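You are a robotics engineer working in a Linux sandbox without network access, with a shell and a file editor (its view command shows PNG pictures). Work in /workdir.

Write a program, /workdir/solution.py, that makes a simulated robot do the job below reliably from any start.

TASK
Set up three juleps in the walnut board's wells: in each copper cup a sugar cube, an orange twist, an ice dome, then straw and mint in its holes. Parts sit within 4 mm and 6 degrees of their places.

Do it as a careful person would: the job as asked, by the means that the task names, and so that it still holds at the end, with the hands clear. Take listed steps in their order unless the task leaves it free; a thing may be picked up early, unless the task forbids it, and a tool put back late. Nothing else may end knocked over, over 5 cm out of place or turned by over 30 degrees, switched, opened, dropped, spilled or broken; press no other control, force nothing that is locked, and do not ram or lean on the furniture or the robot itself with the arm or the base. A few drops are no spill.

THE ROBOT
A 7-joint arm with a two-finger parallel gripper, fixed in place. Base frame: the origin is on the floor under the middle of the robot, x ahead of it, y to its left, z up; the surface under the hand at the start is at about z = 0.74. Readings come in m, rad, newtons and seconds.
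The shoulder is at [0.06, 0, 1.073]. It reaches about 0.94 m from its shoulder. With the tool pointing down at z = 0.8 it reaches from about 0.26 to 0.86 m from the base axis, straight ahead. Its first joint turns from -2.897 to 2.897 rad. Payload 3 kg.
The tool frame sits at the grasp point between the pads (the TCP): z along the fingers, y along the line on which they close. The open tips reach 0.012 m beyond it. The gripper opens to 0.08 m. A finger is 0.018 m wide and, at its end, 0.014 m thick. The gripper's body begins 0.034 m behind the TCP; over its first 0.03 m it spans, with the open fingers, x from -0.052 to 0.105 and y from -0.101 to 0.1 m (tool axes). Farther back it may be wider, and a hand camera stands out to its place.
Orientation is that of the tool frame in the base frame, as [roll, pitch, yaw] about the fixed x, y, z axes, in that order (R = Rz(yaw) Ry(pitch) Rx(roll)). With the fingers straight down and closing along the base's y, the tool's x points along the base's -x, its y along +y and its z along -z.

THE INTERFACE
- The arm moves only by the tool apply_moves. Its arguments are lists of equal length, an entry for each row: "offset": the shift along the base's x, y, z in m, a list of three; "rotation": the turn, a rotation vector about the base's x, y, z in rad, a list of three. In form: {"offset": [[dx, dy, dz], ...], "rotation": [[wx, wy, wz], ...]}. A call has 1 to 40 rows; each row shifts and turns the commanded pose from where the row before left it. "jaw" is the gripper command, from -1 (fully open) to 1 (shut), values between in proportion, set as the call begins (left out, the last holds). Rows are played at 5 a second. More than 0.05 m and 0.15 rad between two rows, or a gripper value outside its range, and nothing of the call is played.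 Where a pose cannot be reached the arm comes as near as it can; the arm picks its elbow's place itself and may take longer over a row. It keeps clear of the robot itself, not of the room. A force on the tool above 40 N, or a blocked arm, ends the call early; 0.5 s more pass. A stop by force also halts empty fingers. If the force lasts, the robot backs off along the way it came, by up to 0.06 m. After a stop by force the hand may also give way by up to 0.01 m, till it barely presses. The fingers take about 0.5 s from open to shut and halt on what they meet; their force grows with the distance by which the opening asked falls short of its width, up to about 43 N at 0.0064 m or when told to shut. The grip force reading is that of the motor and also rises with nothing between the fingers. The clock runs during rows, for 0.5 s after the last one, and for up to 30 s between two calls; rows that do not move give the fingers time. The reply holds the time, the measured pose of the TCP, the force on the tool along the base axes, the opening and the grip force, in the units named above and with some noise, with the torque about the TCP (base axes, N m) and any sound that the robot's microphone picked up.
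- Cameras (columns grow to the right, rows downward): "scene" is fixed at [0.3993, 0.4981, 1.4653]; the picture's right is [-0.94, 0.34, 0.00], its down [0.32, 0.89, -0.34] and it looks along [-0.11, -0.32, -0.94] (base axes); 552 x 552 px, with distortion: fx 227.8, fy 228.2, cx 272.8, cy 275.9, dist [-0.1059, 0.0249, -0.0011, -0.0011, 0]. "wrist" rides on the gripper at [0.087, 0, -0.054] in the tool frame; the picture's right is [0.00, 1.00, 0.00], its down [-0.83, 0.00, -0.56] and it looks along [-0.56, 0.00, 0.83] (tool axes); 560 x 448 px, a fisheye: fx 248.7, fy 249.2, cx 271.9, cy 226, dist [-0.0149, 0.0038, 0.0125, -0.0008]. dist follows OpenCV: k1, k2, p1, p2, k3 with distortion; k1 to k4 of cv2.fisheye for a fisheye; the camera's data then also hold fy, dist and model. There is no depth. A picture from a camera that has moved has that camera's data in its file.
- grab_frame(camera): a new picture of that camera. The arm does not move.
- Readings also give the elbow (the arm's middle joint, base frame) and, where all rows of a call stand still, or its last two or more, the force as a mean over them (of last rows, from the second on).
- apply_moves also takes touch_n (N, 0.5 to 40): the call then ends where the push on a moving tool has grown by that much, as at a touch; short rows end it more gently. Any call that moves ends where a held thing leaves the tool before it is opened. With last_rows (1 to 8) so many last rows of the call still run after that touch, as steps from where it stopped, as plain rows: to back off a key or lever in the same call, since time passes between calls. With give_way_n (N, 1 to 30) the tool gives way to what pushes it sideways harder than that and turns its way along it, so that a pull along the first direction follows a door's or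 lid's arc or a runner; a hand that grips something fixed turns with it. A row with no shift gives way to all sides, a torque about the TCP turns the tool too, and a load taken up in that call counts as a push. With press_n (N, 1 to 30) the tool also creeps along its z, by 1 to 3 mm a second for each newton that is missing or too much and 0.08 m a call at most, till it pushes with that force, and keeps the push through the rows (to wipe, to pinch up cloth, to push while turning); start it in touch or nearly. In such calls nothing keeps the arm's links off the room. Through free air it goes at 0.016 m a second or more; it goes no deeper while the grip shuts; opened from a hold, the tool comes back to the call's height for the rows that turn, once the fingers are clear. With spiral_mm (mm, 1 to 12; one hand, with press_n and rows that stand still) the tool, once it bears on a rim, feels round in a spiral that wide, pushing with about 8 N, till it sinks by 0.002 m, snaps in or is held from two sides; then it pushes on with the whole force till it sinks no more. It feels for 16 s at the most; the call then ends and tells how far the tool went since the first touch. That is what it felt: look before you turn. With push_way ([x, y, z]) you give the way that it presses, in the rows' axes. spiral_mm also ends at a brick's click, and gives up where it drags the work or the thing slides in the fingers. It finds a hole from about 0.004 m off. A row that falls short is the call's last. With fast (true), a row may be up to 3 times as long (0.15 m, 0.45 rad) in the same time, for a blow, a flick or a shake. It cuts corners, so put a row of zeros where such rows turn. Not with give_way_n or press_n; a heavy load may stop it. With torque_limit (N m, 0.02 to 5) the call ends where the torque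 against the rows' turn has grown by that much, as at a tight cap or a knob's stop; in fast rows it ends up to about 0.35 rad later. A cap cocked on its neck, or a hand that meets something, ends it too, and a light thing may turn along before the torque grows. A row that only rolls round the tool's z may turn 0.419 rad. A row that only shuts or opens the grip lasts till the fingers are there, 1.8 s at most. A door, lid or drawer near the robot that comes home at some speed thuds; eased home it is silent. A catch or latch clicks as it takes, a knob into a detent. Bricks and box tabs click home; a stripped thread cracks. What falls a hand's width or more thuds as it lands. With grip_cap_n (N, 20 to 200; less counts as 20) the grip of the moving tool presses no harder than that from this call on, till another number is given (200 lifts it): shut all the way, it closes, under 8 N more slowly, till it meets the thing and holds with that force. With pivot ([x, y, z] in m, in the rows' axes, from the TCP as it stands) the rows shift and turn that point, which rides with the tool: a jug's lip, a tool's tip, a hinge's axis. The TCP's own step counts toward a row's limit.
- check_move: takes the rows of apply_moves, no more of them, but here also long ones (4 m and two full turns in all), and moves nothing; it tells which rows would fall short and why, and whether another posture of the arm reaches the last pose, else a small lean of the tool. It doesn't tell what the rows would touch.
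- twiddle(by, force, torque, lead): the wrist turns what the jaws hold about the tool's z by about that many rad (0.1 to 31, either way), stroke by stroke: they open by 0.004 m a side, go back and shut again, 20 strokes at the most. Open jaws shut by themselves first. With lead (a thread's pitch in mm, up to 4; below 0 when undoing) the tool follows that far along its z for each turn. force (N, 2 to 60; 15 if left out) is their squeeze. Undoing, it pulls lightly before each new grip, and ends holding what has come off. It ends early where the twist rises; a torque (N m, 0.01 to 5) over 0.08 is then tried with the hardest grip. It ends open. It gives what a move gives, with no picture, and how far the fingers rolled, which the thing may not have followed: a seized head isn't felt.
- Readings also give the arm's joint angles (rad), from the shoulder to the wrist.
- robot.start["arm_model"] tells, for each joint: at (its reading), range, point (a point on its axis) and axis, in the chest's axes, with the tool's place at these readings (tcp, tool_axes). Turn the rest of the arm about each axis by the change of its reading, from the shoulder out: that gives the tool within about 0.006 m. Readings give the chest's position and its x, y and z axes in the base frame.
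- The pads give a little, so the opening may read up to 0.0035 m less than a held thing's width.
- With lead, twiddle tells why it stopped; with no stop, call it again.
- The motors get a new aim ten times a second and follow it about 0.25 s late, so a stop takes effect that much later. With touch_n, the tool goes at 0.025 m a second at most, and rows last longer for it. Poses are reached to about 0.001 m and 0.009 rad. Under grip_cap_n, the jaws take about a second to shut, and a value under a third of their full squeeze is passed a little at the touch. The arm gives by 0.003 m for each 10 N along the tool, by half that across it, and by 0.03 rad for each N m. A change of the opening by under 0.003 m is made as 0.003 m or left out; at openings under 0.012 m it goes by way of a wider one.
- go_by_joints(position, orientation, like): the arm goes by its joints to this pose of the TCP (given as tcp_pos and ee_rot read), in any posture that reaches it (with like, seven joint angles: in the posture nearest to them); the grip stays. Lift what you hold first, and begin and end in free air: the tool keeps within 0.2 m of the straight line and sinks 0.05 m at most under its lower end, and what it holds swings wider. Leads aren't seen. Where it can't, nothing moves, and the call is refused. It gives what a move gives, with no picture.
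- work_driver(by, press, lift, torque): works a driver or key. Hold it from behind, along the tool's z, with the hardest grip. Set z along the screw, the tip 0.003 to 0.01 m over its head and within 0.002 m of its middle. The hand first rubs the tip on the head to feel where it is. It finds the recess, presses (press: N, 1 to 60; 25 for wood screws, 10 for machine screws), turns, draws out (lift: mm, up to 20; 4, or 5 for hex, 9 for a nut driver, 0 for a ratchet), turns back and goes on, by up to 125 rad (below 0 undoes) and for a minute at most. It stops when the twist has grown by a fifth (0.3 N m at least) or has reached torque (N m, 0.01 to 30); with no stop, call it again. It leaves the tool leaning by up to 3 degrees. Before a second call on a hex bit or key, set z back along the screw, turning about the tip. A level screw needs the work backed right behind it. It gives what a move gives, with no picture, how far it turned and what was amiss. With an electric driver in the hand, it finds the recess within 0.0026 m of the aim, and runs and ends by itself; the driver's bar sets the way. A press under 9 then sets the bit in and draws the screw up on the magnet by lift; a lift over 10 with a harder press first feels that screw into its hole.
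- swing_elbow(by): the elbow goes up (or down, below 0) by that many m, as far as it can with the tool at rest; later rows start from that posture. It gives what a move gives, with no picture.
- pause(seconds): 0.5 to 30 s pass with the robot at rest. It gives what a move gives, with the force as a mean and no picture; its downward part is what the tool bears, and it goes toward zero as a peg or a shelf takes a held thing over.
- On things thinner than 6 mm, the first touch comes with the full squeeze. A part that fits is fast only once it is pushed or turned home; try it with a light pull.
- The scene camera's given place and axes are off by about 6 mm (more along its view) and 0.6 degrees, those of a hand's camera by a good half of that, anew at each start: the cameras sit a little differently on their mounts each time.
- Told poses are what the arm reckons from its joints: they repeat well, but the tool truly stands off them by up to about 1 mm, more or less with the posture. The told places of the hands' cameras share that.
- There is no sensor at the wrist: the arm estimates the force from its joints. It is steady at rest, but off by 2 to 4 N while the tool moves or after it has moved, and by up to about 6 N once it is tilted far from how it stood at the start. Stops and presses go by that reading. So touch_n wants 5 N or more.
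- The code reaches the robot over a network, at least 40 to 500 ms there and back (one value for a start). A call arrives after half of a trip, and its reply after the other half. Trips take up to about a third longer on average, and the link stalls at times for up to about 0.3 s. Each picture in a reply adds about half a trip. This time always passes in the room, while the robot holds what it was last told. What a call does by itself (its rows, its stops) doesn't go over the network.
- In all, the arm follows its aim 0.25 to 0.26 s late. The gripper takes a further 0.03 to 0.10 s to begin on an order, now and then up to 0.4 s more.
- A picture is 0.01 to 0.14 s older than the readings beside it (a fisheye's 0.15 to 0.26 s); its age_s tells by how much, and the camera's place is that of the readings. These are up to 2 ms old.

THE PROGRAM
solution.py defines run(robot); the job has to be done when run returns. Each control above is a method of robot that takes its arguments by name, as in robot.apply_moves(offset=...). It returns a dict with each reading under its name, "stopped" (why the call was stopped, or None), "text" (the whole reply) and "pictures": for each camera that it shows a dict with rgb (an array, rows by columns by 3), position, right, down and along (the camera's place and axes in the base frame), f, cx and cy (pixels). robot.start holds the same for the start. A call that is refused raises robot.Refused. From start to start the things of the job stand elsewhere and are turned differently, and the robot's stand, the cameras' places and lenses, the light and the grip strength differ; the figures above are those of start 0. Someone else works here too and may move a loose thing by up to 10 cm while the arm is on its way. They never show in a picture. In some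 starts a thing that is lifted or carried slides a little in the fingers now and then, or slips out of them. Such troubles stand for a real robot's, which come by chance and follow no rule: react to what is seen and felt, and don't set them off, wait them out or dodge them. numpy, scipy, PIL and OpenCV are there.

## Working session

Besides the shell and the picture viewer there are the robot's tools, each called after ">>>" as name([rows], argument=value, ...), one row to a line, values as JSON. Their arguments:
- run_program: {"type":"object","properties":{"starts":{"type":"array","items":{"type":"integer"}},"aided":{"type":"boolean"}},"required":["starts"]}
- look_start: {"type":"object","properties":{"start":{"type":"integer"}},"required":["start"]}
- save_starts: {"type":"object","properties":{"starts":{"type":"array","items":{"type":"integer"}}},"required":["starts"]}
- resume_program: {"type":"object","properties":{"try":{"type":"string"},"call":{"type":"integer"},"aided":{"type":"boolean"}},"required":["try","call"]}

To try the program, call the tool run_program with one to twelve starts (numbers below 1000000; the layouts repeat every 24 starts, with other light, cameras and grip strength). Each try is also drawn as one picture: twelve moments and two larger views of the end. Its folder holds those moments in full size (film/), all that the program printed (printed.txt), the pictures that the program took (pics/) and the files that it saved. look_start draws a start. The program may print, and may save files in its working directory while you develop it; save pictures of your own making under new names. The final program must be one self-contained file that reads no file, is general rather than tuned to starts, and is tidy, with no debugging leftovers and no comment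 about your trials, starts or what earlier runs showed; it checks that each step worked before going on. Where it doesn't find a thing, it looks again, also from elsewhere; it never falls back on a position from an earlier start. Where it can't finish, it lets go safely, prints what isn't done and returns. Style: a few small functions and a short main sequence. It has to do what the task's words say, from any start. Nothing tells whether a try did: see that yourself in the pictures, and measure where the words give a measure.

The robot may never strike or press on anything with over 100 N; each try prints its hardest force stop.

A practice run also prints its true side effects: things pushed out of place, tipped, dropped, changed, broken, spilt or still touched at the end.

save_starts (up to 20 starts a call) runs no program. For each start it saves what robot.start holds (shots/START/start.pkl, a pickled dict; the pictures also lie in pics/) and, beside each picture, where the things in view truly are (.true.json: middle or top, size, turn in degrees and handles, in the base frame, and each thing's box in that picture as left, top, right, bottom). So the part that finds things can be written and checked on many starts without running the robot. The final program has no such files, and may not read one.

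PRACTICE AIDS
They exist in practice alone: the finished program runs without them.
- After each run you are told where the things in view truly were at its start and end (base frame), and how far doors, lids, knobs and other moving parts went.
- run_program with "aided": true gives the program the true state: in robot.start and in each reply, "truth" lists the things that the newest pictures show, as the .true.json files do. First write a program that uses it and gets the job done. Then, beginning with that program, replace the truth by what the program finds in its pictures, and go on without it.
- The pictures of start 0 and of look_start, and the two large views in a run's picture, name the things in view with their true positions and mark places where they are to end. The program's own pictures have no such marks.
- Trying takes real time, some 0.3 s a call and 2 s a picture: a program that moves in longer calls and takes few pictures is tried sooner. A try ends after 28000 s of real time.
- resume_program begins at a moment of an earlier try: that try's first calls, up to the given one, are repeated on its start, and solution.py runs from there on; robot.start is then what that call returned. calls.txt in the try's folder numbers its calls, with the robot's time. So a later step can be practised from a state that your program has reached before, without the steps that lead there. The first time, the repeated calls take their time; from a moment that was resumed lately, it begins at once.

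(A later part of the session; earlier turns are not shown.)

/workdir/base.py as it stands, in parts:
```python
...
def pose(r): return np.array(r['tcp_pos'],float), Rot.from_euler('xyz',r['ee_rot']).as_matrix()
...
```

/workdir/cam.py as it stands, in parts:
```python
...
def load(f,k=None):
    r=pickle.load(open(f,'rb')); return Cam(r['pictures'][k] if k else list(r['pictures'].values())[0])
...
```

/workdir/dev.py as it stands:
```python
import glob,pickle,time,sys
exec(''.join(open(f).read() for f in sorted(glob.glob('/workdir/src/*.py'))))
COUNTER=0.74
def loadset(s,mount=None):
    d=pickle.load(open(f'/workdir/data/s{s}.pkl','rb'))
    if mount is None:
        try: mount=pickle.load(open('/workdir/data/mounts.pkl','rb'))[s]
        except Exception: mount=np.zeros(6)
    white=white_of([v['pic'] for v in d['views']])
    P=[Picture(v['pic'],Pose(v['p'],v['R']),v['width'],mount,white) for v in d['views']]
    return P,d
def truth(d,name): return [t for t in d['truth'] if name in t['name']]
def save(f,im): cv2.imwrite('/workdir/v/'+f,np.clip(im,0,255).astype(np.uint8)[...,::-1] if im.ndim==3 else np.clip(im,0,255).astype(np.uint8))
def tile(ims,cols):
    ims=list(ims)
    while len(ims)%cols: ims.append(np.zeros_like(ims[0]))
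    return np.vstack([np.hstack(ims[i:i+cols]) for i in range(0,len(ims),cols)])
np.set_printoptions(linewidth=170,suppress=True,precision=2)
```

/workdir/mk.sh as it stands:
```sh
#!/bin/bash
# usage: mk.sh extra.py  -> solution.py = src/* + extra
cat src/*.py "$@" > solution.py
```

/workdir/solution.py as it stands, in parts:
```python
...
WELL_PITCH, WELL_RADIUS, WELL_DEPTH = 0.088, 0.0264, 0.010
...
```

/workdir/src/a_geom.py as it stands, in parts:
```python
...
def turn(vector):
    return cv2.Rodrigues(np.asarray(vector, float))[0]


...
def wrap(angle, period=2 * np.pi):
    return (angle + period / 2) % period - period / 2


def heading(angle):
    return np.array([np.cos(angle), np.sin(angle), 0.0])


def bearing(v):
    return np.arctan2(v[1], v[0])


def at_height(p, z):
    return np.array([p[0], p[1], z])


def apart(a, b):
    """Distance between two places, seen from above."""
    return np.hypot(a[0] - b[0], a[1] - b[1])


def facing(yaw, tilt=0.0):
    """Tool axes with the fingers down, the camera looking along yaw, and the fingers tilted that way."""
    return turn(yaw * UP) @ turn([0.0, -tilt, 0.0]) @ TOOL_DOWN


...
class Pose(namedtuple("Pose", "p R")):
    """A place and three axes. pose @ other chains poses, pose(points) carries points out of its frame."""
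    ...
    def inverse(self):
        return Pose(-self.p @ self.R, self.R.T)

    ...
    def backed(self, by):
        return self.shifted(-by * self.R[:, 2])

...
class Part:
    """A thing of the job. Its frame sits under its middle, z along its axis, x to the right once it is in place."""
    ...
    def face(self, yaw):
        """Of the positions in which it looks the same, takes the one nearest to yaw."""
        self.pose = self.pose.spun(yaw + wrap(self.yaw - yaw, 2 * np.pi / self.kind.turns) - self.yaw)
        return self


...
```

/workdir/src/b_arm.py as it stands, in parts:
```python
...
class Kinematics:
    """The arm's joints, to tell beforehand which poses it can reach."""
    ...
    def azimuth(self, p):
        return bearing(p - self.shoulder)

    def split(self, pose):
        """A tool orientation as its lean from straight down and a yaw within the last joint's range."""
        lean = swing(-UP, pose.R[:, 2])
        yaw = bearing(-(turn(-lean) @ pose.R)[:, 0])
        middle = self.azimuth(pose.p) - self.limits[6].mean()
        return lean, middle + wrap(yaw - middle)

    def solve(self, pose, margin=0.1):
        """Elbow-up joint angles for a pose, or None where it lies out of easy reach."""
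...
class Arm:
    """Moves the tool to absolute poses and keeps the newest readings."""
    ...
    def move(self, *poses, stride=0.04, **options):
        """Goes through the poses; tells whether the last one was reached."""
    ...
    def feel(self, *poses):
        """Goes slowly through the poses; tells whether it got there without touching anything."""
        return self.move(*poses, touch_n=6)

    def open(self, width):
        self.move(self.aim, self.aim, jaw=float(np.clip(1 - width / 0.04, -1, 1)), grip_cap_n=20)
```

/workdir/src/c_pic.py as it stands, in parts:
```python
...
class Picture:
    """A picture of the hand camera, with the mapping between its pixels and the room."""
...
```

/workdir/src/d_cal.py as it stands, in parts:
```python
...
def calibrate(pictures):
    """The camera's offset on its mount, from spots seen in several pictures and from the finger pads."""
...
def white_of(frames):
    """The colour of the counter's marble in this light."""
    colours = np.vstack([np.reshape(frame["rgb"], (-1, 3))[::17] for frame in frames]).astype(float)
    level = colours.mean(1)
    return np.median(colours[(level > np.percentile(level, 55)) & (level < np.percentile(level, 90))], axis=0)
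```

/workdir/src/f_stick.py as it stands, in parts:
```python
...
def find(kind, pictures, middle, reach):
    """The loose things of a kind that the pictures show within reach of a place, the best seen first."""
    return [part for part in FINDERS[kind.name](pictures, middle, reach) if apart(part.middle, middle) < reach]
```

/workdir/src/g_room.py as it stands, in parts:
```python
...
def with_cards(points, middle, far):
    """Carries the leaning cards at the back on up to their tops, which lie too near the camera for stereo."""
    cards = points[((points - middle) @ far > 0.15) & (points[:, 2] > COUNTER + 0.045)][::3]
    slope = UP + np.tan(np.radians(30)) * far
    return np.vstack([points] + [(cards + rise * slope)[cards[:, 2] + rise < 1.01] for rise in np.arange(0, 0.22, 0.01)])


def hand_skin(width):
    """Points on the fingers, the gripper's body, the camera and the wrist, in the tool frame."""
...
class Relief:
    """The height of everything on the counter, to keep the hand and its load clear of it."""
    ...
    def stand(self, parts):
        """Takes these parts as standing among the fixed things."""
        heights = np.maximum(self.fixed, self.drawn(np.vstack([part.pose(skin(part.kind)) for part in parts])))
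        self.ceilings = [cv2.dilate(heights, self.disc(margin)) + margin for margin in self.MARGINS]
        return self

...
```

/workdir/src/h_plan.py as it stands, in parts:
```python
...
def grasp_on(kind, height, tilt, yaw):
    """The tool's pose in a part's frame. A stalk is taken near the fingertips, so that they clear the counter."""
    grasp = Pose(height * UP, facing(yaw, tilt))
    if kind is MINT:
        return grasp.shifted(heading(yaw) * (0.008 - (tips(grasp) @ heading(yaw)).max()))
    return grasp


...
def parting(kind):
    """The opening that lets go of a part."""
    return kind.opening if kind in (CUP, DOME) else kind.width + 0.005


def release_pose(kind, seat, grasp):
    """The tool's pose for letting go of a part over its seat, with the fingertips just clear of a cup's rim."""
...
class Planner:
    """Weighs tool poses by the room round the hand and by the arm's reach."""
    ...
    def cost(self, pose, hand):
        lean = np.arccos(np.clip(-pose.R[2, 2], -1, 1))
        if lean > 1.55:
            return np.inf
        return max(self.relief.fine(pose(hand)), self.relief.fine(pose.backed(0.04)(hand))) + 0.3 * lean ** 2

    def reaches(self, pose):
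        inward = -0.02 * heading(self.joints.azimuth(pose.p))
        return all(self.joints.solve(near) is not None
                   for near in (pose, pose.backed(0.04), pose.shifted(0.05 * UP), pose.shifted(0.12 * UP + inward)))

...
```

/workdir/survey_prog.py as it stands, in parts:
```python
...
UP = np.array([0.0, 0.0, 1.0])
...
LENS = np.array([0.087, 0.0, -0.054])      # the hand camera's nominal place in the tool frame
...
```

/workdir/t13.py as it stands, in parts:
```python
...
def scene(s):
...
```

View /workdir/start0/pics/000_scene.png

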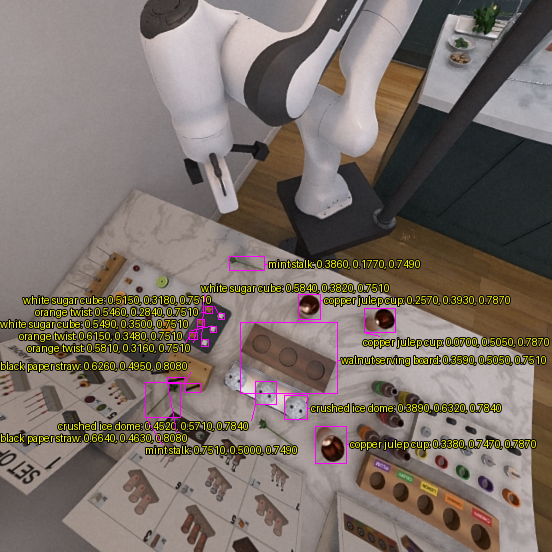

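```bash
cd /workdir && cat exp/common.py exp/e7.py; cat exp/e6.py | head -80; ls runs/021_start17 runs/022_start17; python3 -c "
import json
d=json.load(open('start0/pics/000_scene.true.json'))
print(json.dumps(d)[:2500])"
```

```text
import pickle
class X:
    def __init__(s,robot):
        s.robot=robot; s.a=Arm(robot); s.K=s.a.joints; s.n=0; s.T=robot.start['truth']; s.views=[]
    def all(s,name): return [t for t in s.T if name in t['name']]
    def snap(s,cam='wrist',show=None):
        s.a.move(s.a.aim)
        r=s.robot.grab_frame(camera=cam)
        if cam=='wrist': s.views.append(dict(pic=r['pictures']['wrist'],p=s.a.p,R=s.a.R,width=s.a.width))
        if show:
            for t in r['truth']:
                if any(k in t['name'] for k in show): print('   T',t['name'],t['centre'],t['yaw'],t['tilt'],t['foot_top_z'])
        return r
    def log(s,w):
        a=s.a; print(w,'t %.1f'%a.reply['time_s'],np.round(a.p,4),'F',a.force,'w',a.width,a.reply['finger_force'],a.stopped, a.reply.get('sound',''))
    def jaw(s,w,**k):
        s.a.move(s.a.aim,s.a.aim,jaw=float(np.clip(1-w/0.04,-1,1)),**k)
    def go(s,p,R,**k): return s.a.move((np.array(p,float),R),**k)
    def over(s,p,R,z=0.98):
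        s.a.move((at_height(s.a.aim[0],z),s.a.aim[1]),(at_height(p,z),R))
    def done(s): pickle.dump(dict(views=s.views,truth=s.T),open('views.pkl','wb'))
    def settle(s,p,R,rounds=8,say=False):
        a=s.a; a.move((p,R))
        for k in range(rounds):
            dp=p-a.p; dr=turn_vector(R@a.R.T)
            if say: print('  ',k,np.round(dp*1e3,1),np.round(dr*1e3,1))
            if np.abs(dp).max()<0.00035 and np.abs(dr[:2]).max()<0.0009 and abs(dr[2])<0.005: break
            a.move((a.aim[0]+0.8*dp,turn(0.8*dr)@a.aim[1]))
        return k
def run(robot):
    x=X(robot); a=x.a; R=facing(0)
    C=[np.array([0.7765,-0.057,0]),np.array([0.7805,-0.1065,0]),np.array([0.7846,-0.1566,0])]
    for c,ws in zip(C,[(0.0075,0.007,0.0066),(0.0062,),(0.0056,)]):
        x.jaw(0.02); x.over(c,R,0.93); x.go(at_height(c,0.862),R)
        for w in ws:
            x.jaw(0.02); x.jaw(w,grip_cap_n=20); x.log('grip %.4f'%w); x.go(at_height(c,0.88),R); x.log('  up'); print('   ',a.reply['text'][-150:].replace('\n',' ') if w==0.0056 else '')
            r=x.snap(); print([t['foot_top_z'] for t in r['truth'] if 'straw' in t['name'] and apart(t['centre'],c)<0.01])
            x.go(at_height(c,0.8625),R)
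        x.jaw(0.02)
    x.over(c,R,0.98)
    for t,w in zip(x.all('mint'),(0.004,0.003)):
        c=np.array(t['centre']); print(t)
def run(robot):
    x=X(robot); a=x.a
    B=x.all('board')[0]; bc=np.array(B['centre']); ax=np.radians(B['yaw'])
    n=ax+np.pi/2
    if heading(n)@bc<0: n+=np.pi
    left=heading(n+np.pi/2); far=heading(n)
    Rn=facing(n); Ra=facing(n+np.pi/2); Rb=facing(n+np.pi)
    cups=sorted(x.all('cup'),key=lambda t:np.hypot(*t['centre'][:2]))
    wells=[bc+0.088*left,bc,bc-0.088*left]
    def rel(r,name,w):
        for t in r['truth']:
            d=np.array(t['centre'])-w
            if name in t['name'] and np.hypot(*d[:2])<0.04: print('  ',name,'left %.1f far %.1f'%(d@left*1e3,d@far*1e3),'yaw %.0f'%np.degrees(wrap(np.radians(t['yaw'])-n+np.pi/2)),'tilt',t['tilt'],t['foot_top_z'])
    for c,w in zip(cups,wells):
        c=np.array(c['centre']); R=Ra if c[1]<0.7 else Rn
        x.over(c,R); x.go(at_height(c,0.822),R)
        x.jaw(0,grip_cap_n=20)
        x.over(w,Ra)
        x.go(at_height(w,0.85),Ra)
        x.go(at_height(w,0.825),Ra,touch_n=6)
        x.jaw(0.08); x.over(w,Ra)
    D=x.all('dome'); C=[np.array(t['centre']) for t in D]; C.append(2*C[1]-C[0])
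    x.jaw(0.068)
    for i,w in enumerate(wells):
        c=C[i]; R=Rb
        x.over(c,R,0.96); x.go(at_height(c,0.85),R); x.snap(); x.go(at_height(c,0.802-0.003*i),R,touch_n=6); x.log('at dome'); x.snap()
        x.jaw(0); x.log('grip')
        x.over(w,R,0.96); rel(x.snap(),'dome',w)
        x.go(at_height(w,0.91),R)
        x.go(at_height(w,0.84),R,touch_n=6); x.log('touch'); rel(x.snap(),'dome',w)
        x.jaw(0.068); x.over(w,R,0.96); r=x.snap(); rel(r,'dome',w); rel(r,'cup',w)
    x.jaw(0.08)
    for dl in (0,0.03):
        x.over(wells[1]+0.087*far+dl*left,Rn,0.93); x.go(at_height(wells[1]+0.087*far+dl*left,0.89),Rn); x.snap()
    S=x.all('straw'); C=[np.array(t['centre']) for t in S]; C.append(2*C[1]-C[0])
    x.jaw(0.02)
    for i,w in enumerate(wells):
        c=C[i]; R=Rn
        x.over(c,R,0.93); x.go(at_height(c,0.862),R); x.log('at straw'); x.snap()
        x.jaw(0); x.log('grip')
        p=w-0.0125*left
        x.over(p,R,1.02); rel(x.snap(),'straw',w)
        x.go(at_height(p,0.995),R); x.snap()
        x.go(at_height(p,0.88),R,touch_n=6); x.log('touch'); rel(x.snap(),'straw',w)
        x.jaw(0.02); x.over(p,R,1.02); r=x.snap(); rel(r,'straw',w); rel(r,'dome',w)
    x.done()
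runs/021_start17:
calls.txt
film
film.png
pics
printed.txt
solution.py
views.pkl

runs/022_start17:
calls.txt
film
film.png
pics
printed.txt
solution.pyTraceback (most recent call last):
  File "<string>", line 3, in <module>
    d=json.load(open('start0/pics/000_scene.true.json'))
                ~~~~^^^^^^^^^^^^^^^^^^^^^^^^^^^^^^^^^^^
FileNotFoundError: [Errno 2] No such file or directory: 'start0/pics/000_scene.true.json'
```

```bash
cd /workdir && ls v | head -100; cat t14.py; cat t12.py; tail -5 runs/022_start17/calls.txt | cut -c1-400
```

```text
a.png
b.png
card.pkl
g0.png
g1.png
g2.png
g3.png
from t13 import *
ims=[]
for s in map(int,sys.argv[1:]):
    d,parts=scene(s); o,n=d['o'],d['n']; K=Kinematics(d['start'])
    rel=Relief(with_cards(d['points'],o,heading(n)),parts,o); pl=Planner(K,rel); v=heading(n); u=heading(n+np.pi/2)
    V,U=np.meshgrid(0.34-np.arange(0,0.76,0.001),0.45-np.arange(0,0.9,0.001),indexing='ij'); c=rel.cells(o+U[...,None]*u+V[...,None]*v)
    H=rel.ceilings[0][c]; im=cv2.applyColorMap(np.uint8(np.clip((H-0.74)/0.14,0,1)**0.6*255),cv2.COLORMAP_TURBO)[...,::-1].astype(np.float32); im[(H<0.7)&rel.counter[c]]=90
    ims.append(im)
    for p in parts:
        if p.kind is MINT:
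            rel.stand([q for q in parts if q is not p and q.kind in (MINT,BOARD)]); hand=hand_skin(MINT.opening)
            print(s,np.round([(p.foot-o)@u,(p.foot-o)@v,p.foot[2]],4),'dir %.0f tilt %.1f'%(np.degrees(wrap(bearing(p.way)-n)),np.degrees(np.arccos(p.way[2]))))
            for grip in MINT.grips[:3]:
                poses=[p.pose@grasp_on(MINT,*grip,a) for a in np.radians([-20,-15,-10,-5,0,5,10,15,20])]
                print('    ',np.array([pl.cost(q,hand) for q in poses]),'low %.4f'%poses[4](hand)[:,2].min())
save('a.png',tile(ims,2))
from dev import *
for s in map(int,sys.argv[1:]):
    P,d=loadset(s); o,n=d['o'],d['n']; mid=o-0.1*heading(n)-0.03*heading(n+np.pi/2); print(s)
    for kind in (BOARD,CUP,CUBE,TWIST,DOME,STRAW,MINT):
        t=time.time(); F=find(kind,P[7:],mid,0.45); T=truth(d,kind.name.split()[-1] if kind is not MINT else 'mint')
        def err(f):
            e=min([f.middle-x['centre'] for x in T],key=np.linalg.norm); return str(np.round(e*1e3).astype(int)) if np.linalg.norm(e)<0.02 else '@'+str(np.round(f.middle*1e3).astype(int))
        print('  ',kind.name,'%.0fs'%(time.time()-t),' '.join('%s q%.2f'%(err(f),f.quality) for f in F))
39 42.6 s apply_moves
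40 43.0 s grab_frame
41 43.9 s apply_moves
42 45.2 s apply_moves
43 46.7 s apply_moves
```

```bash
cd /workdir; ls shots | head -3; ls shots/0 shots/0/pics 2>/dev/null; python3 -c "
import pickle,json
d=pickle.load(open('data/s51.pkl','rb'))
for t in d['truth']: print(t)
print(d['start'].keys())
"
```

```text
0
1
10
shots/0:
pics
start.pkl

shots/0/pics:
000_scene.json
000_scene.png
000_scene.true.json
000_wrist.json
000_wrist.png
000_wrist.true.json
{'name': 'walnut serving board', 'centre': [0.522, 0.43, 0.751], 'size': [0.27, 0.095, 0.022], 'yaw': -46.0, 'tilt': 0, 'foot_top_z': [0.74, 0.762]}
{'name': 'copper julep cup', 'centre': [0.37, 0.58, 0.787], 'size': [0.06, 0.06, 0.095], 'yaw': 157.0, 'tilt': 0, 'foot_top_z': [0.74, 0.835]}
{'name': 'white sugar cube', 'centre': [0.646, 0.272, 0.751], 'size': [0.015, 0.015, 0.015], 'yaw': -49.0, 'tilt': 0, 'foot_top_z': [0.744, 0.759]}
{'name': 'orange twist', 'centre': [0.677, 0.237, 0.751], 'size': [0.024, 0.016, 0.014], 'yaw': -55.0, 'tilt': 0, 'foot_top_z': [0.744, 0.758]}
{'name': 'crushed ice dome', 'centre': [0.53, 0.579, 0.784], 'size': [0.058, 0.058, 0.08], 'yaw': -43.0, 'tilt': 0, 'foot_top_z': [0.744, 0.823]}
{'name': 'black paper straw', 'centre': [0.812, 0.428, 0.808], 'size': [0.007, 0.007, 0.125], 'yaw': -51.0, 'tilt': 0, 'foot_top_z': [0.746, 0.871]}
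{'name': 'mint stalk', 'centre': [0.684, 0.58, 0.749], 'size': [0.033, 0.031, 0.124], 'yaw': -104.0, 'tilt': 83, 'foot_top_z': [0.726, 0.772]}
{'name': 'copper julep cup', 'centre': [0.382, 0.378, 0.787], 'size': [0.06, 0.06, 0.095], 'yaw': -136.0, 'tilt': 0, 'foot_top_z': [0.74, 0.835]}
{'name': 'white sugar cube', 'centre': [0.682, 0.303, 0.751], 'size': [0.015, 0.015, 0.015], 'yaw': -42.0, 'tilt': 0, 'foot_top_z': [0.744, 0.759]}
{'name': 'orange twist', 'centre': [0.712, 0.268, 0.751], 'size': [0.024, 0.016, 0.014], 'yaw': -49.0, 'tilt': 0, 'foot_top_z': [0.744, 0.758]}
{'name': 'crushed ice dome', 'centre': [0.594, 0.519, 0.784], 'size': [0.058, 0.058, 0.08], 'yaw': -43.0, 'tilt': 0, 'foot_top_z': [0.744, 0.823]}
{'name': 'black paper straw', 'centre': [0.844, 0.389, 0.808], 'size': [0.007, 0.007, 0.125], 'yaw': -51.0, 'tilt': 0, 'foot_top_z': [0.746, 0.871]}
{'name': 'mint stalk', 'centre': [0.487, 0.282, 0.749], 'size': [0.033, 0.031, 0.124], 'yaw': 0.0, 'tilt': 83, 'foot_top_z': [0.726, 0.772]}
{'name': 'copper julep cup', 'centre': [0.474, 0.717, 0.787], 'size': [0.06, 0.06, 0.095], 'yaw': -16.0, 'tilt': 0, 'foot_top_z': [0.74, 0.835]}
{'name': 'white sugar cube', 'centre': [0.717, 0.334, 0.751], 'size': [0.015, 0.015, 0.015], 'yaw': -35.0, 'tilt': 0, 'foot_top_z': [0.744, 0.759]}
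{'name': 'crushed ice dome', 'centre': [0.658, 0.459, 0.784], 'size': [0.058, 0.058, 0.08], 'yaw': -43.0, 'tilt': 0, 'foot_top_z': [0.744, 0.823]}
dict_keys(['stopped', 'text', 'time_s', 'tcp_pos', 'ee_rot', 'contact_force', 'moment', 'grip_width', 'finger_force', 'joint angles', 'elbow', 'chest position', 'chest axes', 'truth', 'pictures', 'arm_model'])
```

View /workdir/runs/021_start17/film.png

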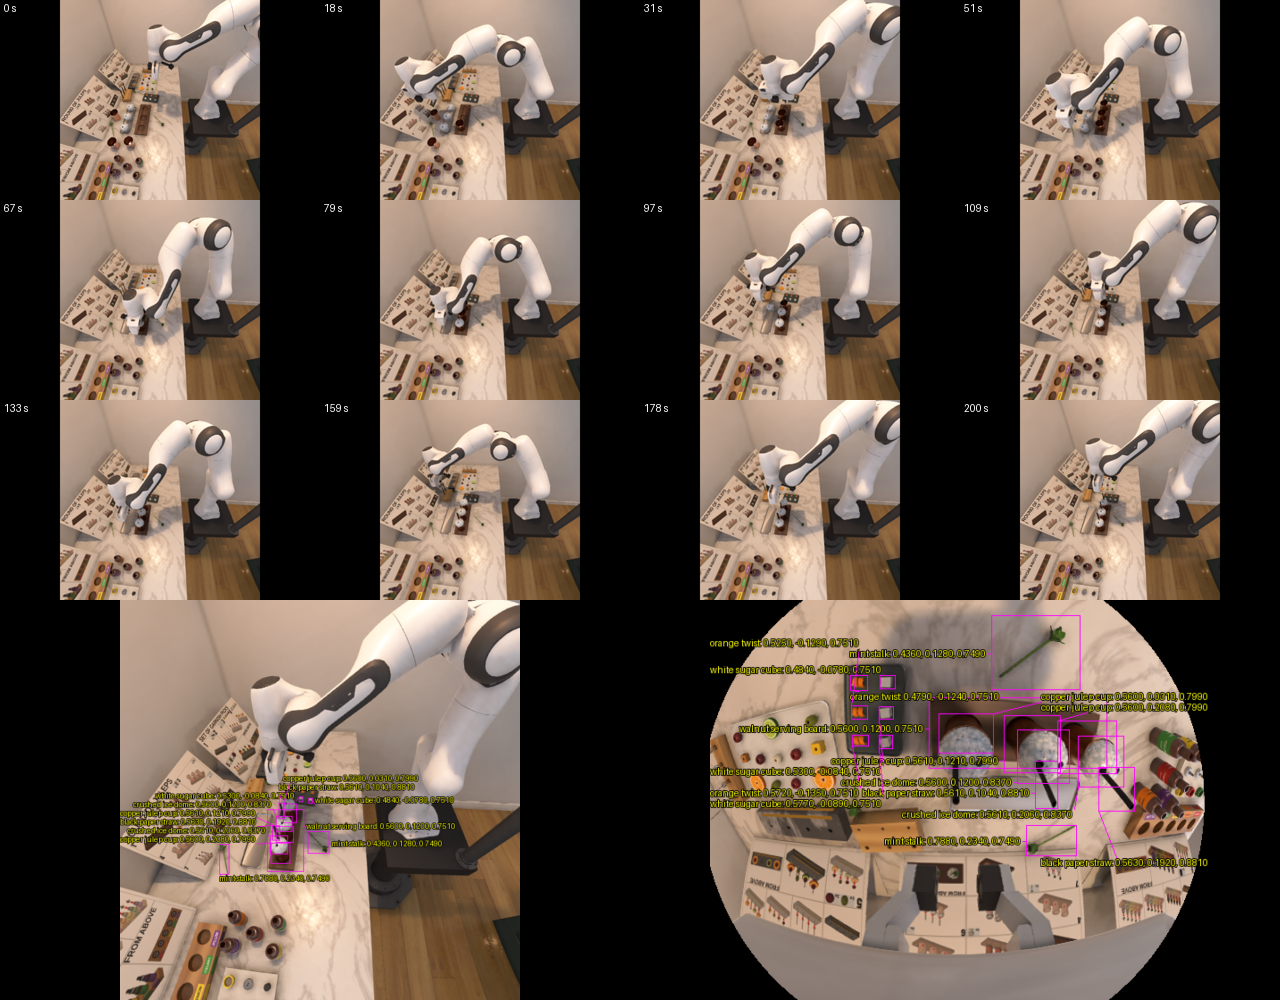

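```bash
cd /workdir && cat > t15.py <<'E'
from t13 import *
for s in map(int,sys.argv[1:]):
    d,parts=scene(s); o,n=d['o'],d['n']; K=Kinematics(d['start'])
    rel=Relief(with_cards(d['points'],o,heading(n)),parts,o); pl=Planner(K,rel)
    board=parts[0].face(n-np.pi/2)
    print(s,'board',board.foot,'yaw-n %.0f'%np.degrees(wrap(board.yaw+np.pi/2-n)),'az-n %.0f'%np.degrees(wrap(K.azimuth(board.foot)-n)))
    placed=[board]; D=[]
    for k in range(3):
        c=Part(CUP,board.pose(np.array(CUP.seat)+[(k-1)*WELL_PITCH,0,0]),board.yaw); dm=Part(DOME,c.pose(DOME.seat),board.yaw); placed+=[c,dm]; D.append(dm)
    for k in (2,1,0):
        placed.append(Part(STRAW,D[k].pose(STRAW.seat))); seat=Part(MINT,D[k].pose(MINT.seat),board.yaw); rel.stand(placed)
        hand=hand_skin(parting(MINT))
        for g in [(0.08,1.0),(0.076,0.8),(0.07,0.6)]:
            poses=[release_pose(MINT,seat.pose,grasp_on(MINT,*g,y+np.pi/2)) for y in np.radians(np.arange(-90,270,15))]
            print('  ',k,g,' '.join('%4.1f%s'%(min(pl.cost(p,hand),99),' ' if pl.reaches(p) else ('*' if K.solve(p) is not None else 'x')) for p in poses))
        placed.append(seat)
print('          ',' '*8,' '.join('%4d '%y for y in np.arange(-90,270,15)))
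E
python3 t15.py 51 57 64 70
```

```text
51 board [0.52 0.43 0.74] yaw-n -3 az-n -4
   2 (0.08, 1.0) 13.4x 11.0x  1.0x  2.2x 17.2x 17.2x 16.1x 17.2x 17.2  17.2  17.2  17.2  17.2  17.2  17.2* 17.2x 17.2x 17.2x 17.2x 17.2x  5.2x  2.2x  0.9x 10.4x
   2 (0.076, 0.8)  0.5   0.4   0.9   2.1x 17.1   5.1  17.1  17.1  17.1  17.1  17.1  17.1   5.1  17.1  17.1  17.1* 17.1x 17.1x 17.1x 17.1x  5.1*  2.1x  0.4x  0.4x
   2 (0.07, 0.6)  0.3   0.3   0.8   2.0  17.0  17.0  17.0  17.0  17.0  17.0  17.0  17.0  17.0  17.0  17.0  17.0  17.0  17.0  17.0  17.0   5.0   2.0x  0.3x  0.3 
   1 (0.08, 1.0) 12.9x 10.4x  1.5x  2.2x 17.2x 17.2x 17.2x 17.2x 17.2  17.2  17.2  17.2  17.2  17.2  17.2  17.2* 17.2x 17.2x 16.1x 17.2x 17.2x  2.2x  1.0x 10.3x
   1 (0.076, 0.8)  0.5   0.4   0.9   2.1  17.1x 17.1  17.1  17.1  17.1  17.1  17.1  17.1  17.1  17.1  17.1  17.1  17.1* 17.1x 17.1x 17.1x 17.1*  2.1*  0.9x  0.4x
   1 (0.07, 0.6)  0.3   0.3   0.8   2.0  17.0  17.0  17.0  17.0  17.0  17.0  17.0  17.0  17.0  17.0  17.0  17.0  17.0  17.0  17.0  17.0  17.0   2.0*  0.8x  0.3 
   0 (0.08, 1.0)  0.5x  0.5x  1.0x  2.2x  5.2x 17.2x 17.2x 17.2x 17.2x 17.2  17.2  17.2  17.2  17.2  17.2  17.2* 17.2x 17.2x 17.2x 17.2x  5.2x  2.2x  1.0x  0.5x
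   0 (0.076, 0.8)  0.4x  0.4   0.9   2.1   5.1x 17.1* 17.1  17.1  17.1  17.1  17.1  17.1  17.1  17.1  17.1  17.1  17.1* 17.1x 17.1x 17.1x  5.1x  2.1*  0.9x  0.4x
   0 (0.07, 0.6)  0.3   0.3   0.8   2.0   5.0  17.0  17.0  17.0  17.0  17.0  17.0  17.0  17.0  17.0  17.0  17.0  17.0  17.0  17.0  17.0   5.0   2.0   0.8x  0.3x
57 board [0.25 0.43 0.74] yaw-n 45 az-n 23
   2 (0.08, 1.0) 12.9x 10.6x  1.0x  2.2x  5.2x 17.2x 16.1  17.2  17.2  17.2  17.2  17.2   5.2  17.2  17.2  17.2  17.2  17.2  16.1  17.2   5.2x  2.2x  1.0x 10.4x
   2 (0.076, 0.8)  0.4x  0.4x  0.9x  2.1x  5.1x 17.1  17.1  17.1  17.1  17.1  17.1  17.1   5.1  17.1  17.1  17.1  17.1  17.1  17.1  17.1   5.1x  2.1x  0.9x  0.4x
   2 (0.07, 0.6)  0.3x  0.3   0.8   2.0   5.0  17.0  17.0  17.0  17.0  17.0  17.0  17.0   5.0  17.0  17.0  17.0  17.0  17.0  17.0  17.0*  5.0x  2.0x  0.8x  0.3x
   1 (0.08, 1.0) 12.9x 10.4x  1.0x  2.2x  5.2x 17.2x 17.2  17.2  17.2  17.2  17.2  17.2  17.2  17.2  17.2  17.2  17.2  17.2  17.2  17.2   5.2x  2.2x  1.0x 10.4x
   1 (0.076, 0.8)  0.4x  0.4x  0.9x  2.1x  5.1x 17.1x 17.1  17.1  17.1  17.1  17.1  17.1  17.1  17.1  17.1  17.1  17.1  17.1  17.1  17.1   5.1x  2.1x  0.9x  0.4x
   1 (0.07, 0.6)  0.3x  0.3x  0.8x  2.0   5.0x 17.0  17.0  17.0  17.0  17.0  17.0  17.0  17.0  17.0  17.0  17.0  17.0  17.0  17.0  17.0   5.0x  2.0x  0.8x  0.3x
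   0 (0.08, 1.0)  0.5x  0.5x  1.0x  2.2x  5.2x 17.2x 17.2x 17.2  17.2  17.2  17.2  17.2  17.2  17.2  17.2  17.2  17.2  17.2  17.2  17.2   5.2   2.2x  1.0x  0.5x
   0 (0.076, 0.8)  0.4x  0.4x  0.9x  2.1x  5.1x 17.1x 17.1x 17.1  17.1  17.1  17.1  17.1  17.1  17.1  17.1  17.1  17.1  17.1  17.1  17.1   5.1   2.1x  0.9x  0.4x
   0 (0.07, 0.6)  0.3x  0.3x  0.8x  2.0x  5.0  17.0  17.0  17.0  17.0  17.0  17.0  17.0  17.0  17.0  17.0  17.0  17.0  17.0  17.0  17.0   5.0*  2.0x  0.8x  0.3x
64 board [0.46 0.3  0.74] yaw-n -77 az-n 36
   2 (0.08, 1.0) 13.5  10.4   1.5   2.2   5.2  17.2x 17.2x 17.2x 17.2x 17.2x 17.2x 17.2x  5.2x 17.2x 17.2x 17.2* 17.2  17.2  17.1  17.2   5.2   2.2   1.4  10.3 
   2 (0.076, 0.8)  0.6   0.4   0.9   2.1   5.1  17.1x 17.1x 17.1x 17.1x 17.1x 17.1x 17.1x  5.1x 17.1x 17.1x 17.1  17.1  17.1  17.1  17.1   5.1   2.1   0.9   0.4 
   2 (0.07, 0.6)  0.3   0.3   0.8   2.0   5.0  17.0x 17.0x 17.0x 17.0x 17.0x 17.0x 17.0  11.7x 17.0x 17.0x 17.0  17.0  17.0  17.0  17.0   5.0   2.0   0.8   0.3 
   1 (0.08, 1.0) 13.5  10.6   1.0   2.2  17.2  17.2x 17.2x 17.2x 17.2x 17.2x 17.2x 17.2x 17.2x 17.2x 17.2x 17.2  17.2  17.2  17.2  17.2  17.2   5.2   1.0  10.3 
   1 (0.076, 0.8)  0.6   0.9   0.9   2.1  17.1  17.1x 17.1x 17.1x 17.1x 17.1x 17.1x 17.1x 17.1x 17.1x 17.1x 17.1  17.1  17.1  17.1  17.1  17.1   5.1   0.9   0.4 
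   1 (0.07, 0.6)  0.3   0.8   0.8   2.0  17.0  17.0x 17.0x 17.0x 17.0x 17.0x 17.0  17.0  17.0  17.0  17.0  17.0  17.0  17.0  17.0  17.0  17.0   5.0   0.8   0.3 
   0 (0.08, 1.0)  0.5*  0.5x  1.0x  2.2*  5.2  17.2x 17.2x 17.2x 17.2x 17.2x 17.2x 17.2x 17.2x 17.2x 17.2x 17.2  17.2  17.2  17.2  17.2   5.2   2.2   1.0   0.5*
   0 (0.076, 0.8)  0.4   0.4   0.9   2.1   5.1  17.1x 17.1x 17.1x 17.1x 17.1x 17.1x 17.1x 17.1* 17.1x 17.1  17.1  17.1  17.1  17.1  17.1   5.1   2.1   0.9   0.4 
   0 (0.07, 0.6)  0.3   0.3   0.8   2.0   5.0  17.0x 17.0x 17.0* 17.0  17.0  17.0  17.0  17.0  17.0  17.0  17.0  17.0  17.0  17.0  17.0   5.0   2.0   0.8   0.3 
70 board [0.44 0.13 0.74] yaw-n 80 az-n 18
   2 (0.08, 1.0) 12.9x 10.4x  1.0x  2.2   5.2  17.2  17.2  17.2  17.2  17.2  17.2  17.2  17.2  17.2  17.2  17.2  17.2  17.2x 17.2x  5.2x  5.2x  2.2x  1.0x 10.6x
   2 (0.076, 0.8)  0.6x  0.4x  0.9x  2.1   5.1  17.1  17.1  17.1  17.1  17.1  17.1  17.1  17.1  17.1  17.1  17.1  17.1  17.1x 17.1x  5.1x  5.1x  2.1x  0.9x  0.4x
   2 (0.07, 0.6)  0.3   0.3x  0.8   2.0   5.0  17.0  17.0  17.0  17.0  17.0  17.0  17.0  17.0  17.0  17.0  17.0  17.0  17.0x 17.0x 17.0x  5.0x  2.0x  0.8x  0.3 
   1 (0.08, 1.0) 12.9x 10.5x  1.4x  5.2* 17.2* 17.2  16.1  17.2  17.2  17.2  17.2  17.2  17.2  17.2  17.2  17.2  17.2  17.2  17.2x 17.2x  5.2x  1.0x  1.0x 11.4x
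   1 (0.076, 0.8)  0.6x  0.4x  0.9x  5.1* 17.1* 17.1  17.1  17.1  17.1  17.1  17.1  17.1  17.1  17.1  17.1  17.1  17.1  17.1* 17.1x 17.1x  5.1x  0.9x  0.9x  0.4x
   1 (0.07, 0.6)  0.3x  0.3x  0.8x  5.0* 17.0  17.0  17.0  17.0  17.0  17.0  17.0  17.0  17.0  17.0  17.0  17.0  17.0  17.0* 17.0x 17.0x  5.0x  0.8x  0.8x  0.3 
   0 (0.08, 1.0)  0.5x  0.5x  1.0x  2.2x  5.2x 17.2x 17.2x 17.2  17.2  17.2  17.2  17.2  17.2  17.2  17.2  17.2  17.2  17.2  16.1x  5.2x 17.2x  2.2x  1.0x  0.5x
   0 (0.076, 0.8)  0.4x  0.4x  0.9x  2.1x  5.1* 17.1x 17.1x 17.1  17.1  17.1  17.1  17.1  17.1  17.1  17.1  17.1  17.1  17.1  17.1x  5.1x 17.1x  2.1x  0.9x  0.4x
   0 (0.07, 0.6)  0.3x  0.3x  0.8x  2.0*  5.0* 17.0x 17.0x 17.0  17.0  17.0  17.0  17.0  17.0  17.0  17.0  17.0  17.0  17.0  17.0x  5.0x 17.0x  2.0x  0.8x  0.3x
                     -90   -75   -60   -45   -30   -15     0    15    30    45    60    75    90   105   120   135   150   165   180   195   210   225   240   255 
```

```bash
cd /workdir && python3 - <<'E'
import json,numpy as np
for s in range(24):
    T=json.load(open(f'shots/{s}/pics/000_scene.true.json'))
    T=T if isinstance(T,list) else T.get('things',T)
    g=lambda n:[t for t in T if n in t['name']]
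    b=g('board')[0]; d=g('dome'); tw=g('twist')
    print(s,'board',b['centre'][:2],'yaw',b['yaw'],'dome',[x['yaw'] for x in d],'rel',(b['yaw']-d[0]['yaw']+180)%360-180,'r %.2f'%np.hypot(b['centre'][0]-.06,b['centre'][1]),'az %.0f'%np.degrees(np.arctan2(b['centre'][1],b['centre'][0]-.06)))
import pickle
d=pickle.load(open('shots/0/start.pkl','rb')); print(d['arm_model'])
E
```

```text
0 board [0.359, 0.505] yaw -45.0 dome [-44.0, -44.0] rel -1.0 r 0.59 az 59
1 board [0.346, 0.516] yaw -45.0 dome [-46.0, -46.0] rel 1.0 r 0.59 az 61
2 board [0.28, 0.477] yaw 135.0 dome [-31.0, -31.0] rel 166.0 r 0.53 az 65
3 board [0.522, 0.43] yaw -46.0 dome [-43.0, -43.0] rel -3.0 r 0.63 az 43
4 board [0.136, 0.569] yaw -131.0 dome [-45.0, -45.0] rel -86.0 r 0.57 az 82
5 board [0.562, 0.126] yaw -89.0 dome [-90.0, -90.0] rel 1.0 r 0.52 az 14
6 board [0.436, 0.186] yaw -178.0 dome [-93.0, -93.0] rel -85.0 r 0.42 az 26
7 board [0.456, 0.103] yaw -179.0 dome [-90.0, -90.0] rel -89.0 r 0.41 az 15
8 board [0.427, 0.016] yaw 169.0 dome [-87.0, -87.0] rel -104.0 r 0.37 az 2
9 board [0.249, 0.427] yaw -2.0 dome [-47.0, -47.0] rel 45.0 r 0.47 az 66
10 board [0.461, 0.079] yaw 7.0 dome [-90.0, -90.0] rel 97.0 r 0.41 az 11
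11 board [0.391, 0.549] yaw -44.0 dome [-45.0, -45.0] rel 1.0 r 0.64 az 59
12 board [0.369, 0.46] yaw -48.0 dome [-51.0, -51.0] rel 3.0 r 0.55 az 56
13 board [0.2, 0.469] yaw -131.0 dome [-49.0, -49.0] rel -82.0 r 0.49 az 73
14 board [0.34, 0.497] yaw -44.0 dome [-45.0, -45.0] rel 1.0 r 0.57 az 61
15 board [0.562, 0.17] yaw -89.0 dome [-88.0, -88.0] rel -1.0 r 0.53 az 19
16 board [0.459, 0.296] yaw 13.0 dome [-90.0, -90.0] rel 103.0 r 0.50 az 37
17 board [0.56, 0.12] yaw -90.0 dome [-90.0, -90.0] rel 0.0 r 0.51 az 13
18 board [0.55, 0.13] yaw -93.0 dome [-90.0, -90.0] rel -3.0 r 0.51 az 15
19 board [0.462, 0.257] yaw 0.0 dome [-92.0, -92.0] rel 92.0 r 0.48 az 33
20 board [0.255, 0.532] yaw 161.0 dome [0.0, 0.0] rel 161.0 r 0.57 az 70
21 board [0.242, 0.483] yaw -136.0 dome [-52.0, -52.0] rel -84.0 r 0.52 az 69
22 board [0.443, 0.131] yaw -10.0 dome [-89.0, -89.0] rel 79.0 r 0.40 az 19
23 board [0.429, 0.045] yaw -178.0 dome [-93.0, -93.0] rel -85.0 r 0.37 az 7
{'at': [0.43703, -0.61593, -0.05777, 2.6426, -0.03683, 1.11509, 0.40579], 'range': [[-2.86234, 2.86234], [-1.72788, 1.72788], [-2.86234, 2.86234], [0.10472, 3.03687], [-2.86234, 2.86234], [-0.57596, 3.12414], [-3.64774, 2.07694]], 'point': [[0.06, 0.0, 0.0], [0.06, 0.0, 0.0], [-0.1054, -0.0772, 0.2579], [-0.0425, -0.0531, 0.3055], [0.3088, 0.0946, 0.2103], [0.3088, 0.0946, 0.2103], [0.3895, 0.1294, 0.1032]], 'axis': [[0.0, 0.0, 1.0], [-0.4232, 0.906, 0.0], [-0.5234, -0.2445, 0.8163], [-0.3798, 0.9245, 0.0333], [0.8246, 0.3547, -0.4408], [-0.395, 0.9187, 0.0003], [-0.0007, 0.0, -1.0]], 'slides': [False, False, False, False, False, False, False], 'tcp': [0.3895, 0.1294, 0.0032], 'tool_axes': [[-1.0, -0.0003, 0.0007], [-0.0003, 1.0, 0.0], [-0.0007, 0.0, -1.0]]}
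```

```bash
cd /workdir && cat > exp/x.py <<'E'

import pickle
np.set_printoptions(linewidth=170,suppress=True,precision=4)
class X:
    def __init__(s,robot):
        s.robot=robot
        robot.start.setdefault('arm_model',None)
        if robot.start['arm_model'] is None:
            robot.start['arm_model']=MODEL; keep=robot.start['ee_rot']; robot.start['ee_rot']=[3.141,0,-3.141]; s.a=Arm(robot); robot.start['ee_rot']=keep; s.a.read(robot.start); s.a.aim=s.a.pose
        else: s.a=Arm(robot)
        s.K=s.a.joints; s.mount=np.zeros(6); s.white=None; s.views=[]; s.n=0
        old=s.a.read
        def read(r): s.reply=r; old(r)
        s.a.read=read
    def snap(s,show=(),name=None):
        s.a.move(s.a.aim,s.a.aim)
        r=s.robot.grab_frame(camera='wrist'); s.T=r.get('truth',[]); f=r['pictures']['wrist']
        s.views.append(dict(pic=f,p=s.a.pose.p,R=s.a.pose.R,width=s.a.width,name=name,truth=s.T))
        for t in s.T:
            if any(k in t['name'] for k in show) and apart(t['centre'],s.a.pose.p)<0.09: print('   T',len(s.views)-1,t['name'],t['centre'],t['yaw'],t['tilt'],'in hand',s.a.pose.inverse()(t['centre']))
        if s.white is None: s.white=white_of([f])
        return Picture(f,s.a.pose,s.a.width,s.mount,s.white)
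    def look(s,c,yaw,tilt):
        for pull,more in [(pull,more) for pull in np.arange(0,0.3,0.02) for more in (0,0.15,0.3)]:
            R=facing(yaw,tilt+more); P=Pose(c-pull*heading(s.K.azimuth(c))-R@LENS,R)
            if s.K.solve(P) is not None: break
        s.a.move(P); return s.snap()
    def cal(s):
        P=[s.look(s.K.shoulder*[1,1,0]+r*heading(az)+1.14*UP,az+yaw,-0.15) for az,r,yaw in [(-0.1,0.42,0),(0.15,0.55,0.7),(0.4,0.45,0),(0.6,0.58,-0.7),(0.85,0.45,0)]]
        s.white=white_of([v['pic'] for v in s.views]); s.mount=calibrate(P); print('mount',s.mount,s.white)
    def round(s,c,yaw,h=0.2):
        return [s.look(at_height(c,c[2]+h)+turn(yaw*UP)@[a,b,0],yaw,0) for a,b in ((-0.06,0.06),(-0.06,-0.06),(0.02,0))]
    def log(s,w):
        a=s.a; print(w,'t %.1f'%s.reply['time_s'],a.pose.p,'F',s.reply['contact_force'],'w',a.width,a.squeeze,s.reply['stopped'] or '', s.reply.get('sound',''))
    def over(s,P,z=1.03):
        return s.a.move(Pose(at_height(s.a.aim.p,z),s.a.aim.R),Pose(at_height(P.p,z),P.R))
    def done(s): pickle.dump(dict(views=s.views,mount=s.mount,white=s.white),open('views.pkl','wb'))
E
python3 - <<'E'
import pickle
d=pickle.load(open('/workdir/shots/17/start.pkl','rb'))
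open('/workdir/exp/x.py','a').write('MODEL=%r\n'%d['arm_model'])
E
cat > exp/m1.py <<'E'
def run(robot):
    x=X(robot); a=x.a; a.open(0.045); x.over(a.pose,1.1); x.cal()
    c=np.array([0.436,0.128,0.749]); P=x.round(c,0.2,0.27); M=find(MINT,P,c,0.05)[0]; print(M.foot,M.way,M.quality)
    yaw=bearing(-M.way); print('yaw',yaw,x.K.azimuth(c))
    side=np.cross(UP,heading(yaw)); crown=M.pose(CROWN*UP); print(crown)
    # tool vertical over the crown, closing across the stem
    G=Pose(at_height(crown,0.757),facing(yaw+np.pi,0))
    if x.K.solve(G) is None: G=Pose(G.p,facing(yaw,0)); print('flipped')
    x.over(G); a.move(G.backed(0.05)); x.snap(['mint']); a.feel(G); x.snap(['mint'])
    for w in np.arange(0.034,0.003,-0.001):
        a.open(w+0.004); a.open(w); print('%.4f'%w,a.width,a.squeeze)
        if a.squeeze>1.2: break
    x.snap(['mint']); a.move(G.backed(0.05)); x.snap(['mint']); x.log('up')
    a.move(G); a.open(0.045); x.snap(['mint']); a.move(G.backed(0.1)); x.snap(['mint'])
    x.done()
E
./mk.sh exp/x.py exp/m1.py; tail -3 runs/021_start17/calls.txt
```

```text
144 198.7 s apply_moves
145 199.6 s apply_moves
146 199.8 s grab_frame
```

>>> resume_program(try="021_start17", call=146, aided=true)

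```text
start 17: the program ran to its end; ended at 261 s after 53 calls; force stops 0; side effects: jl straw1 broken; jl straw2 broken; picture: runs/023_start17/film.png
truly, at the start (base frame, m): walnut serving board middle [0.56, 0.12, 0.751], turned -90.0 degrees; copper julep cup middle [0.612, 0.33, 0.787], turned -146.0 degrees; white sugar cube middle [0.484, -0.078, 0.751], turned -96.0 degrees; orange twist middle [0.479, -0.124, 0.751], turned -102.0 degrees; crushed ice dome middle [0.68, 0.223, 0.784], turned -90.0 degrees; black paper straw middle [0.776, -0.057, 0.808], turned -85.0 degrees; mint stalk middle [0.436, 0.128, 0.749], turned -136.0 degrees; copper julep cup middle [0.779, 0.131, 0.787], turned -84.0 degrees; white sugar cube middle [0.53, -0.084, 0.751], turned -89.0 degrees; orange twist middle [0.525, -0.129, 0.751], turned -96.0 degrees; crushed ice dome middle [0.68, 0.135, 0.784], turned -90.0 degrees; black paper straw middle [0.78, -0.107, 0.808], turned -85.0 degrees; mint stalk middle [0.788, 0.234, 0.749], turned 28.0 degrees; copper julep cup middle [0.717, 0.347, 0.787], turned 100.0 degrees; white sugar cube middle [0.577, -0.089, 0.751], turned -82.0 degrees; orange twist middle [0.572, -0.135, 0.751], turned -90.0 degrees
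truly, at the end (base frame, m): walnut serving board middle [0.56, 0.12, 0.751], turned -90.0 degrees; copper julep cup middle [0.56, 0.208, 0.799], turned -148.0 degrees; crushed ice dome middle [0.561, 0.206, 0.837], turned -88.0 degrees; black paper straw middle [0.563, 0.192, 0.881], turned -71.0 degrees; mint stalk middle [0.436, 0.128, 0.749], turned -136.0 degrees; copper julep cup middle [0.561, 0.121, 0.799], turned -84.0 degrees; white sugar cube middle [0.53, -0.084, 0.751], turned -89.0 degrees; crushed ice dome middle [0.56, 0.12, 0.837], turned -90.0 degrees; black paper straw middle [0.561, 0.104, 0.881], turned -76.0 degrees; mint stalk middle [0.788, 0.234, 0.749], turned 28.0 degrees; copper julep cup middle [0.56, 0.031, 0.799], turned 100.0 degrees; crushed ice dome middle [0.56, 0.031, 0.837], turned -90.0 degrees; black paper straw middle [0.56, 0.019, 0.881], turned -74.0 degrees; mint stalk middle [0.659, -0.162, 0.749], turned 77.0 degrees; ice pan middle [0.68, 0.135, 0.745], turned -90.0 degrees; green bitters bottle middle [0.53, 0.435, 0.792], turned -90.0 degrees
mount [-0.0009 -0.002   0.0044 -0.0028 -0.0006 -0.0028] [238. 209. 186.]
[0.478  0.0845 0.7419] [-0.6872  0.7176  0.1128] 0.9999999999827972
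yaw -0.8070158063969243 0.32843941785031494
[0.4024 0.1634 0.7543]
   T 8 mint stalk [0.436, 0.128, 0.749] -136.0 83 in hand [ 0.0489 -0.0003  0.0579]
   T 9 mint stalk [0.436, 0.128, 0.749] -136.0 83 in hand [0.0486 0.0001 0.0077]
0.0340 0.0337 0.1
0.0330 0.0329 0.3
0.0320 0.0326 0.9
0.0310 0.0296 19.5
   T 10 mint stalk [0.436, 0.128, 0.749] -136.0 83 in hand [0.0486 0.0001 0.0077]
   T 11 mint stalk [0.437, 0.128, 0.8] -136.0 83 in hand [ 0.0491 -0.0004  0.0069]
up t 254.1 [0.4028 0.1633 0.8068] F [-0.7, -0.3, -1.2] w 0.0296 19.2  
   T 12 mint stalk [0.436, 0.128, 0.749] -136.0 83 in hand [ 0.0484 -0.0003  0.0077]
   T 13 mint stalk [0.436, 0.128, 0.749] -136.0 83 in hand [ 0.0482 -0.0002  0.108 ]
```

```bash
cd /workdir && cat > vv.py <<'E'
import pickle,sys,cv2,numpy as np
d=pickle.load(open(f'runs/{sys.argv[1]}/views.pkl','rb')); ks=[int(k) for k in sys.argv[2].split(',')]
box=[int(v) for v in sys.argv[3].split(',')] if len(sys.argv)>3 else [0,0,560,448]; z=float(sys.argv[4]) if len(sys.argv)>4 else 1; cols=int(sys.argv[5]) if len(sys.argv)>5 else 2
ims=[]
for k in ks:
    im=cv2.resize(np.uint8(d['views'][k]['pic']['rgb'])[box[1]:box[3],box[0]:box[2]],None,fx=z,fy=z,interpolation=cv2.INTER_CUBIC); cv2.putText(im,str(k),(4,16),0,0.6,(255,255,0),2); ims.append(im)
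while len(ims)%cols: ims.append(ims[0]*0)
cv2.imwrite('v/a.png',np.vstack([np.hstack(ims[i:i+cols]) for i in range(0,len(ims),cols)])[...,::-1])
E
python3 vv.py 023_start17 8,9,10,11 170,140,380,400 2.4 2
```

```text
(no output)
```

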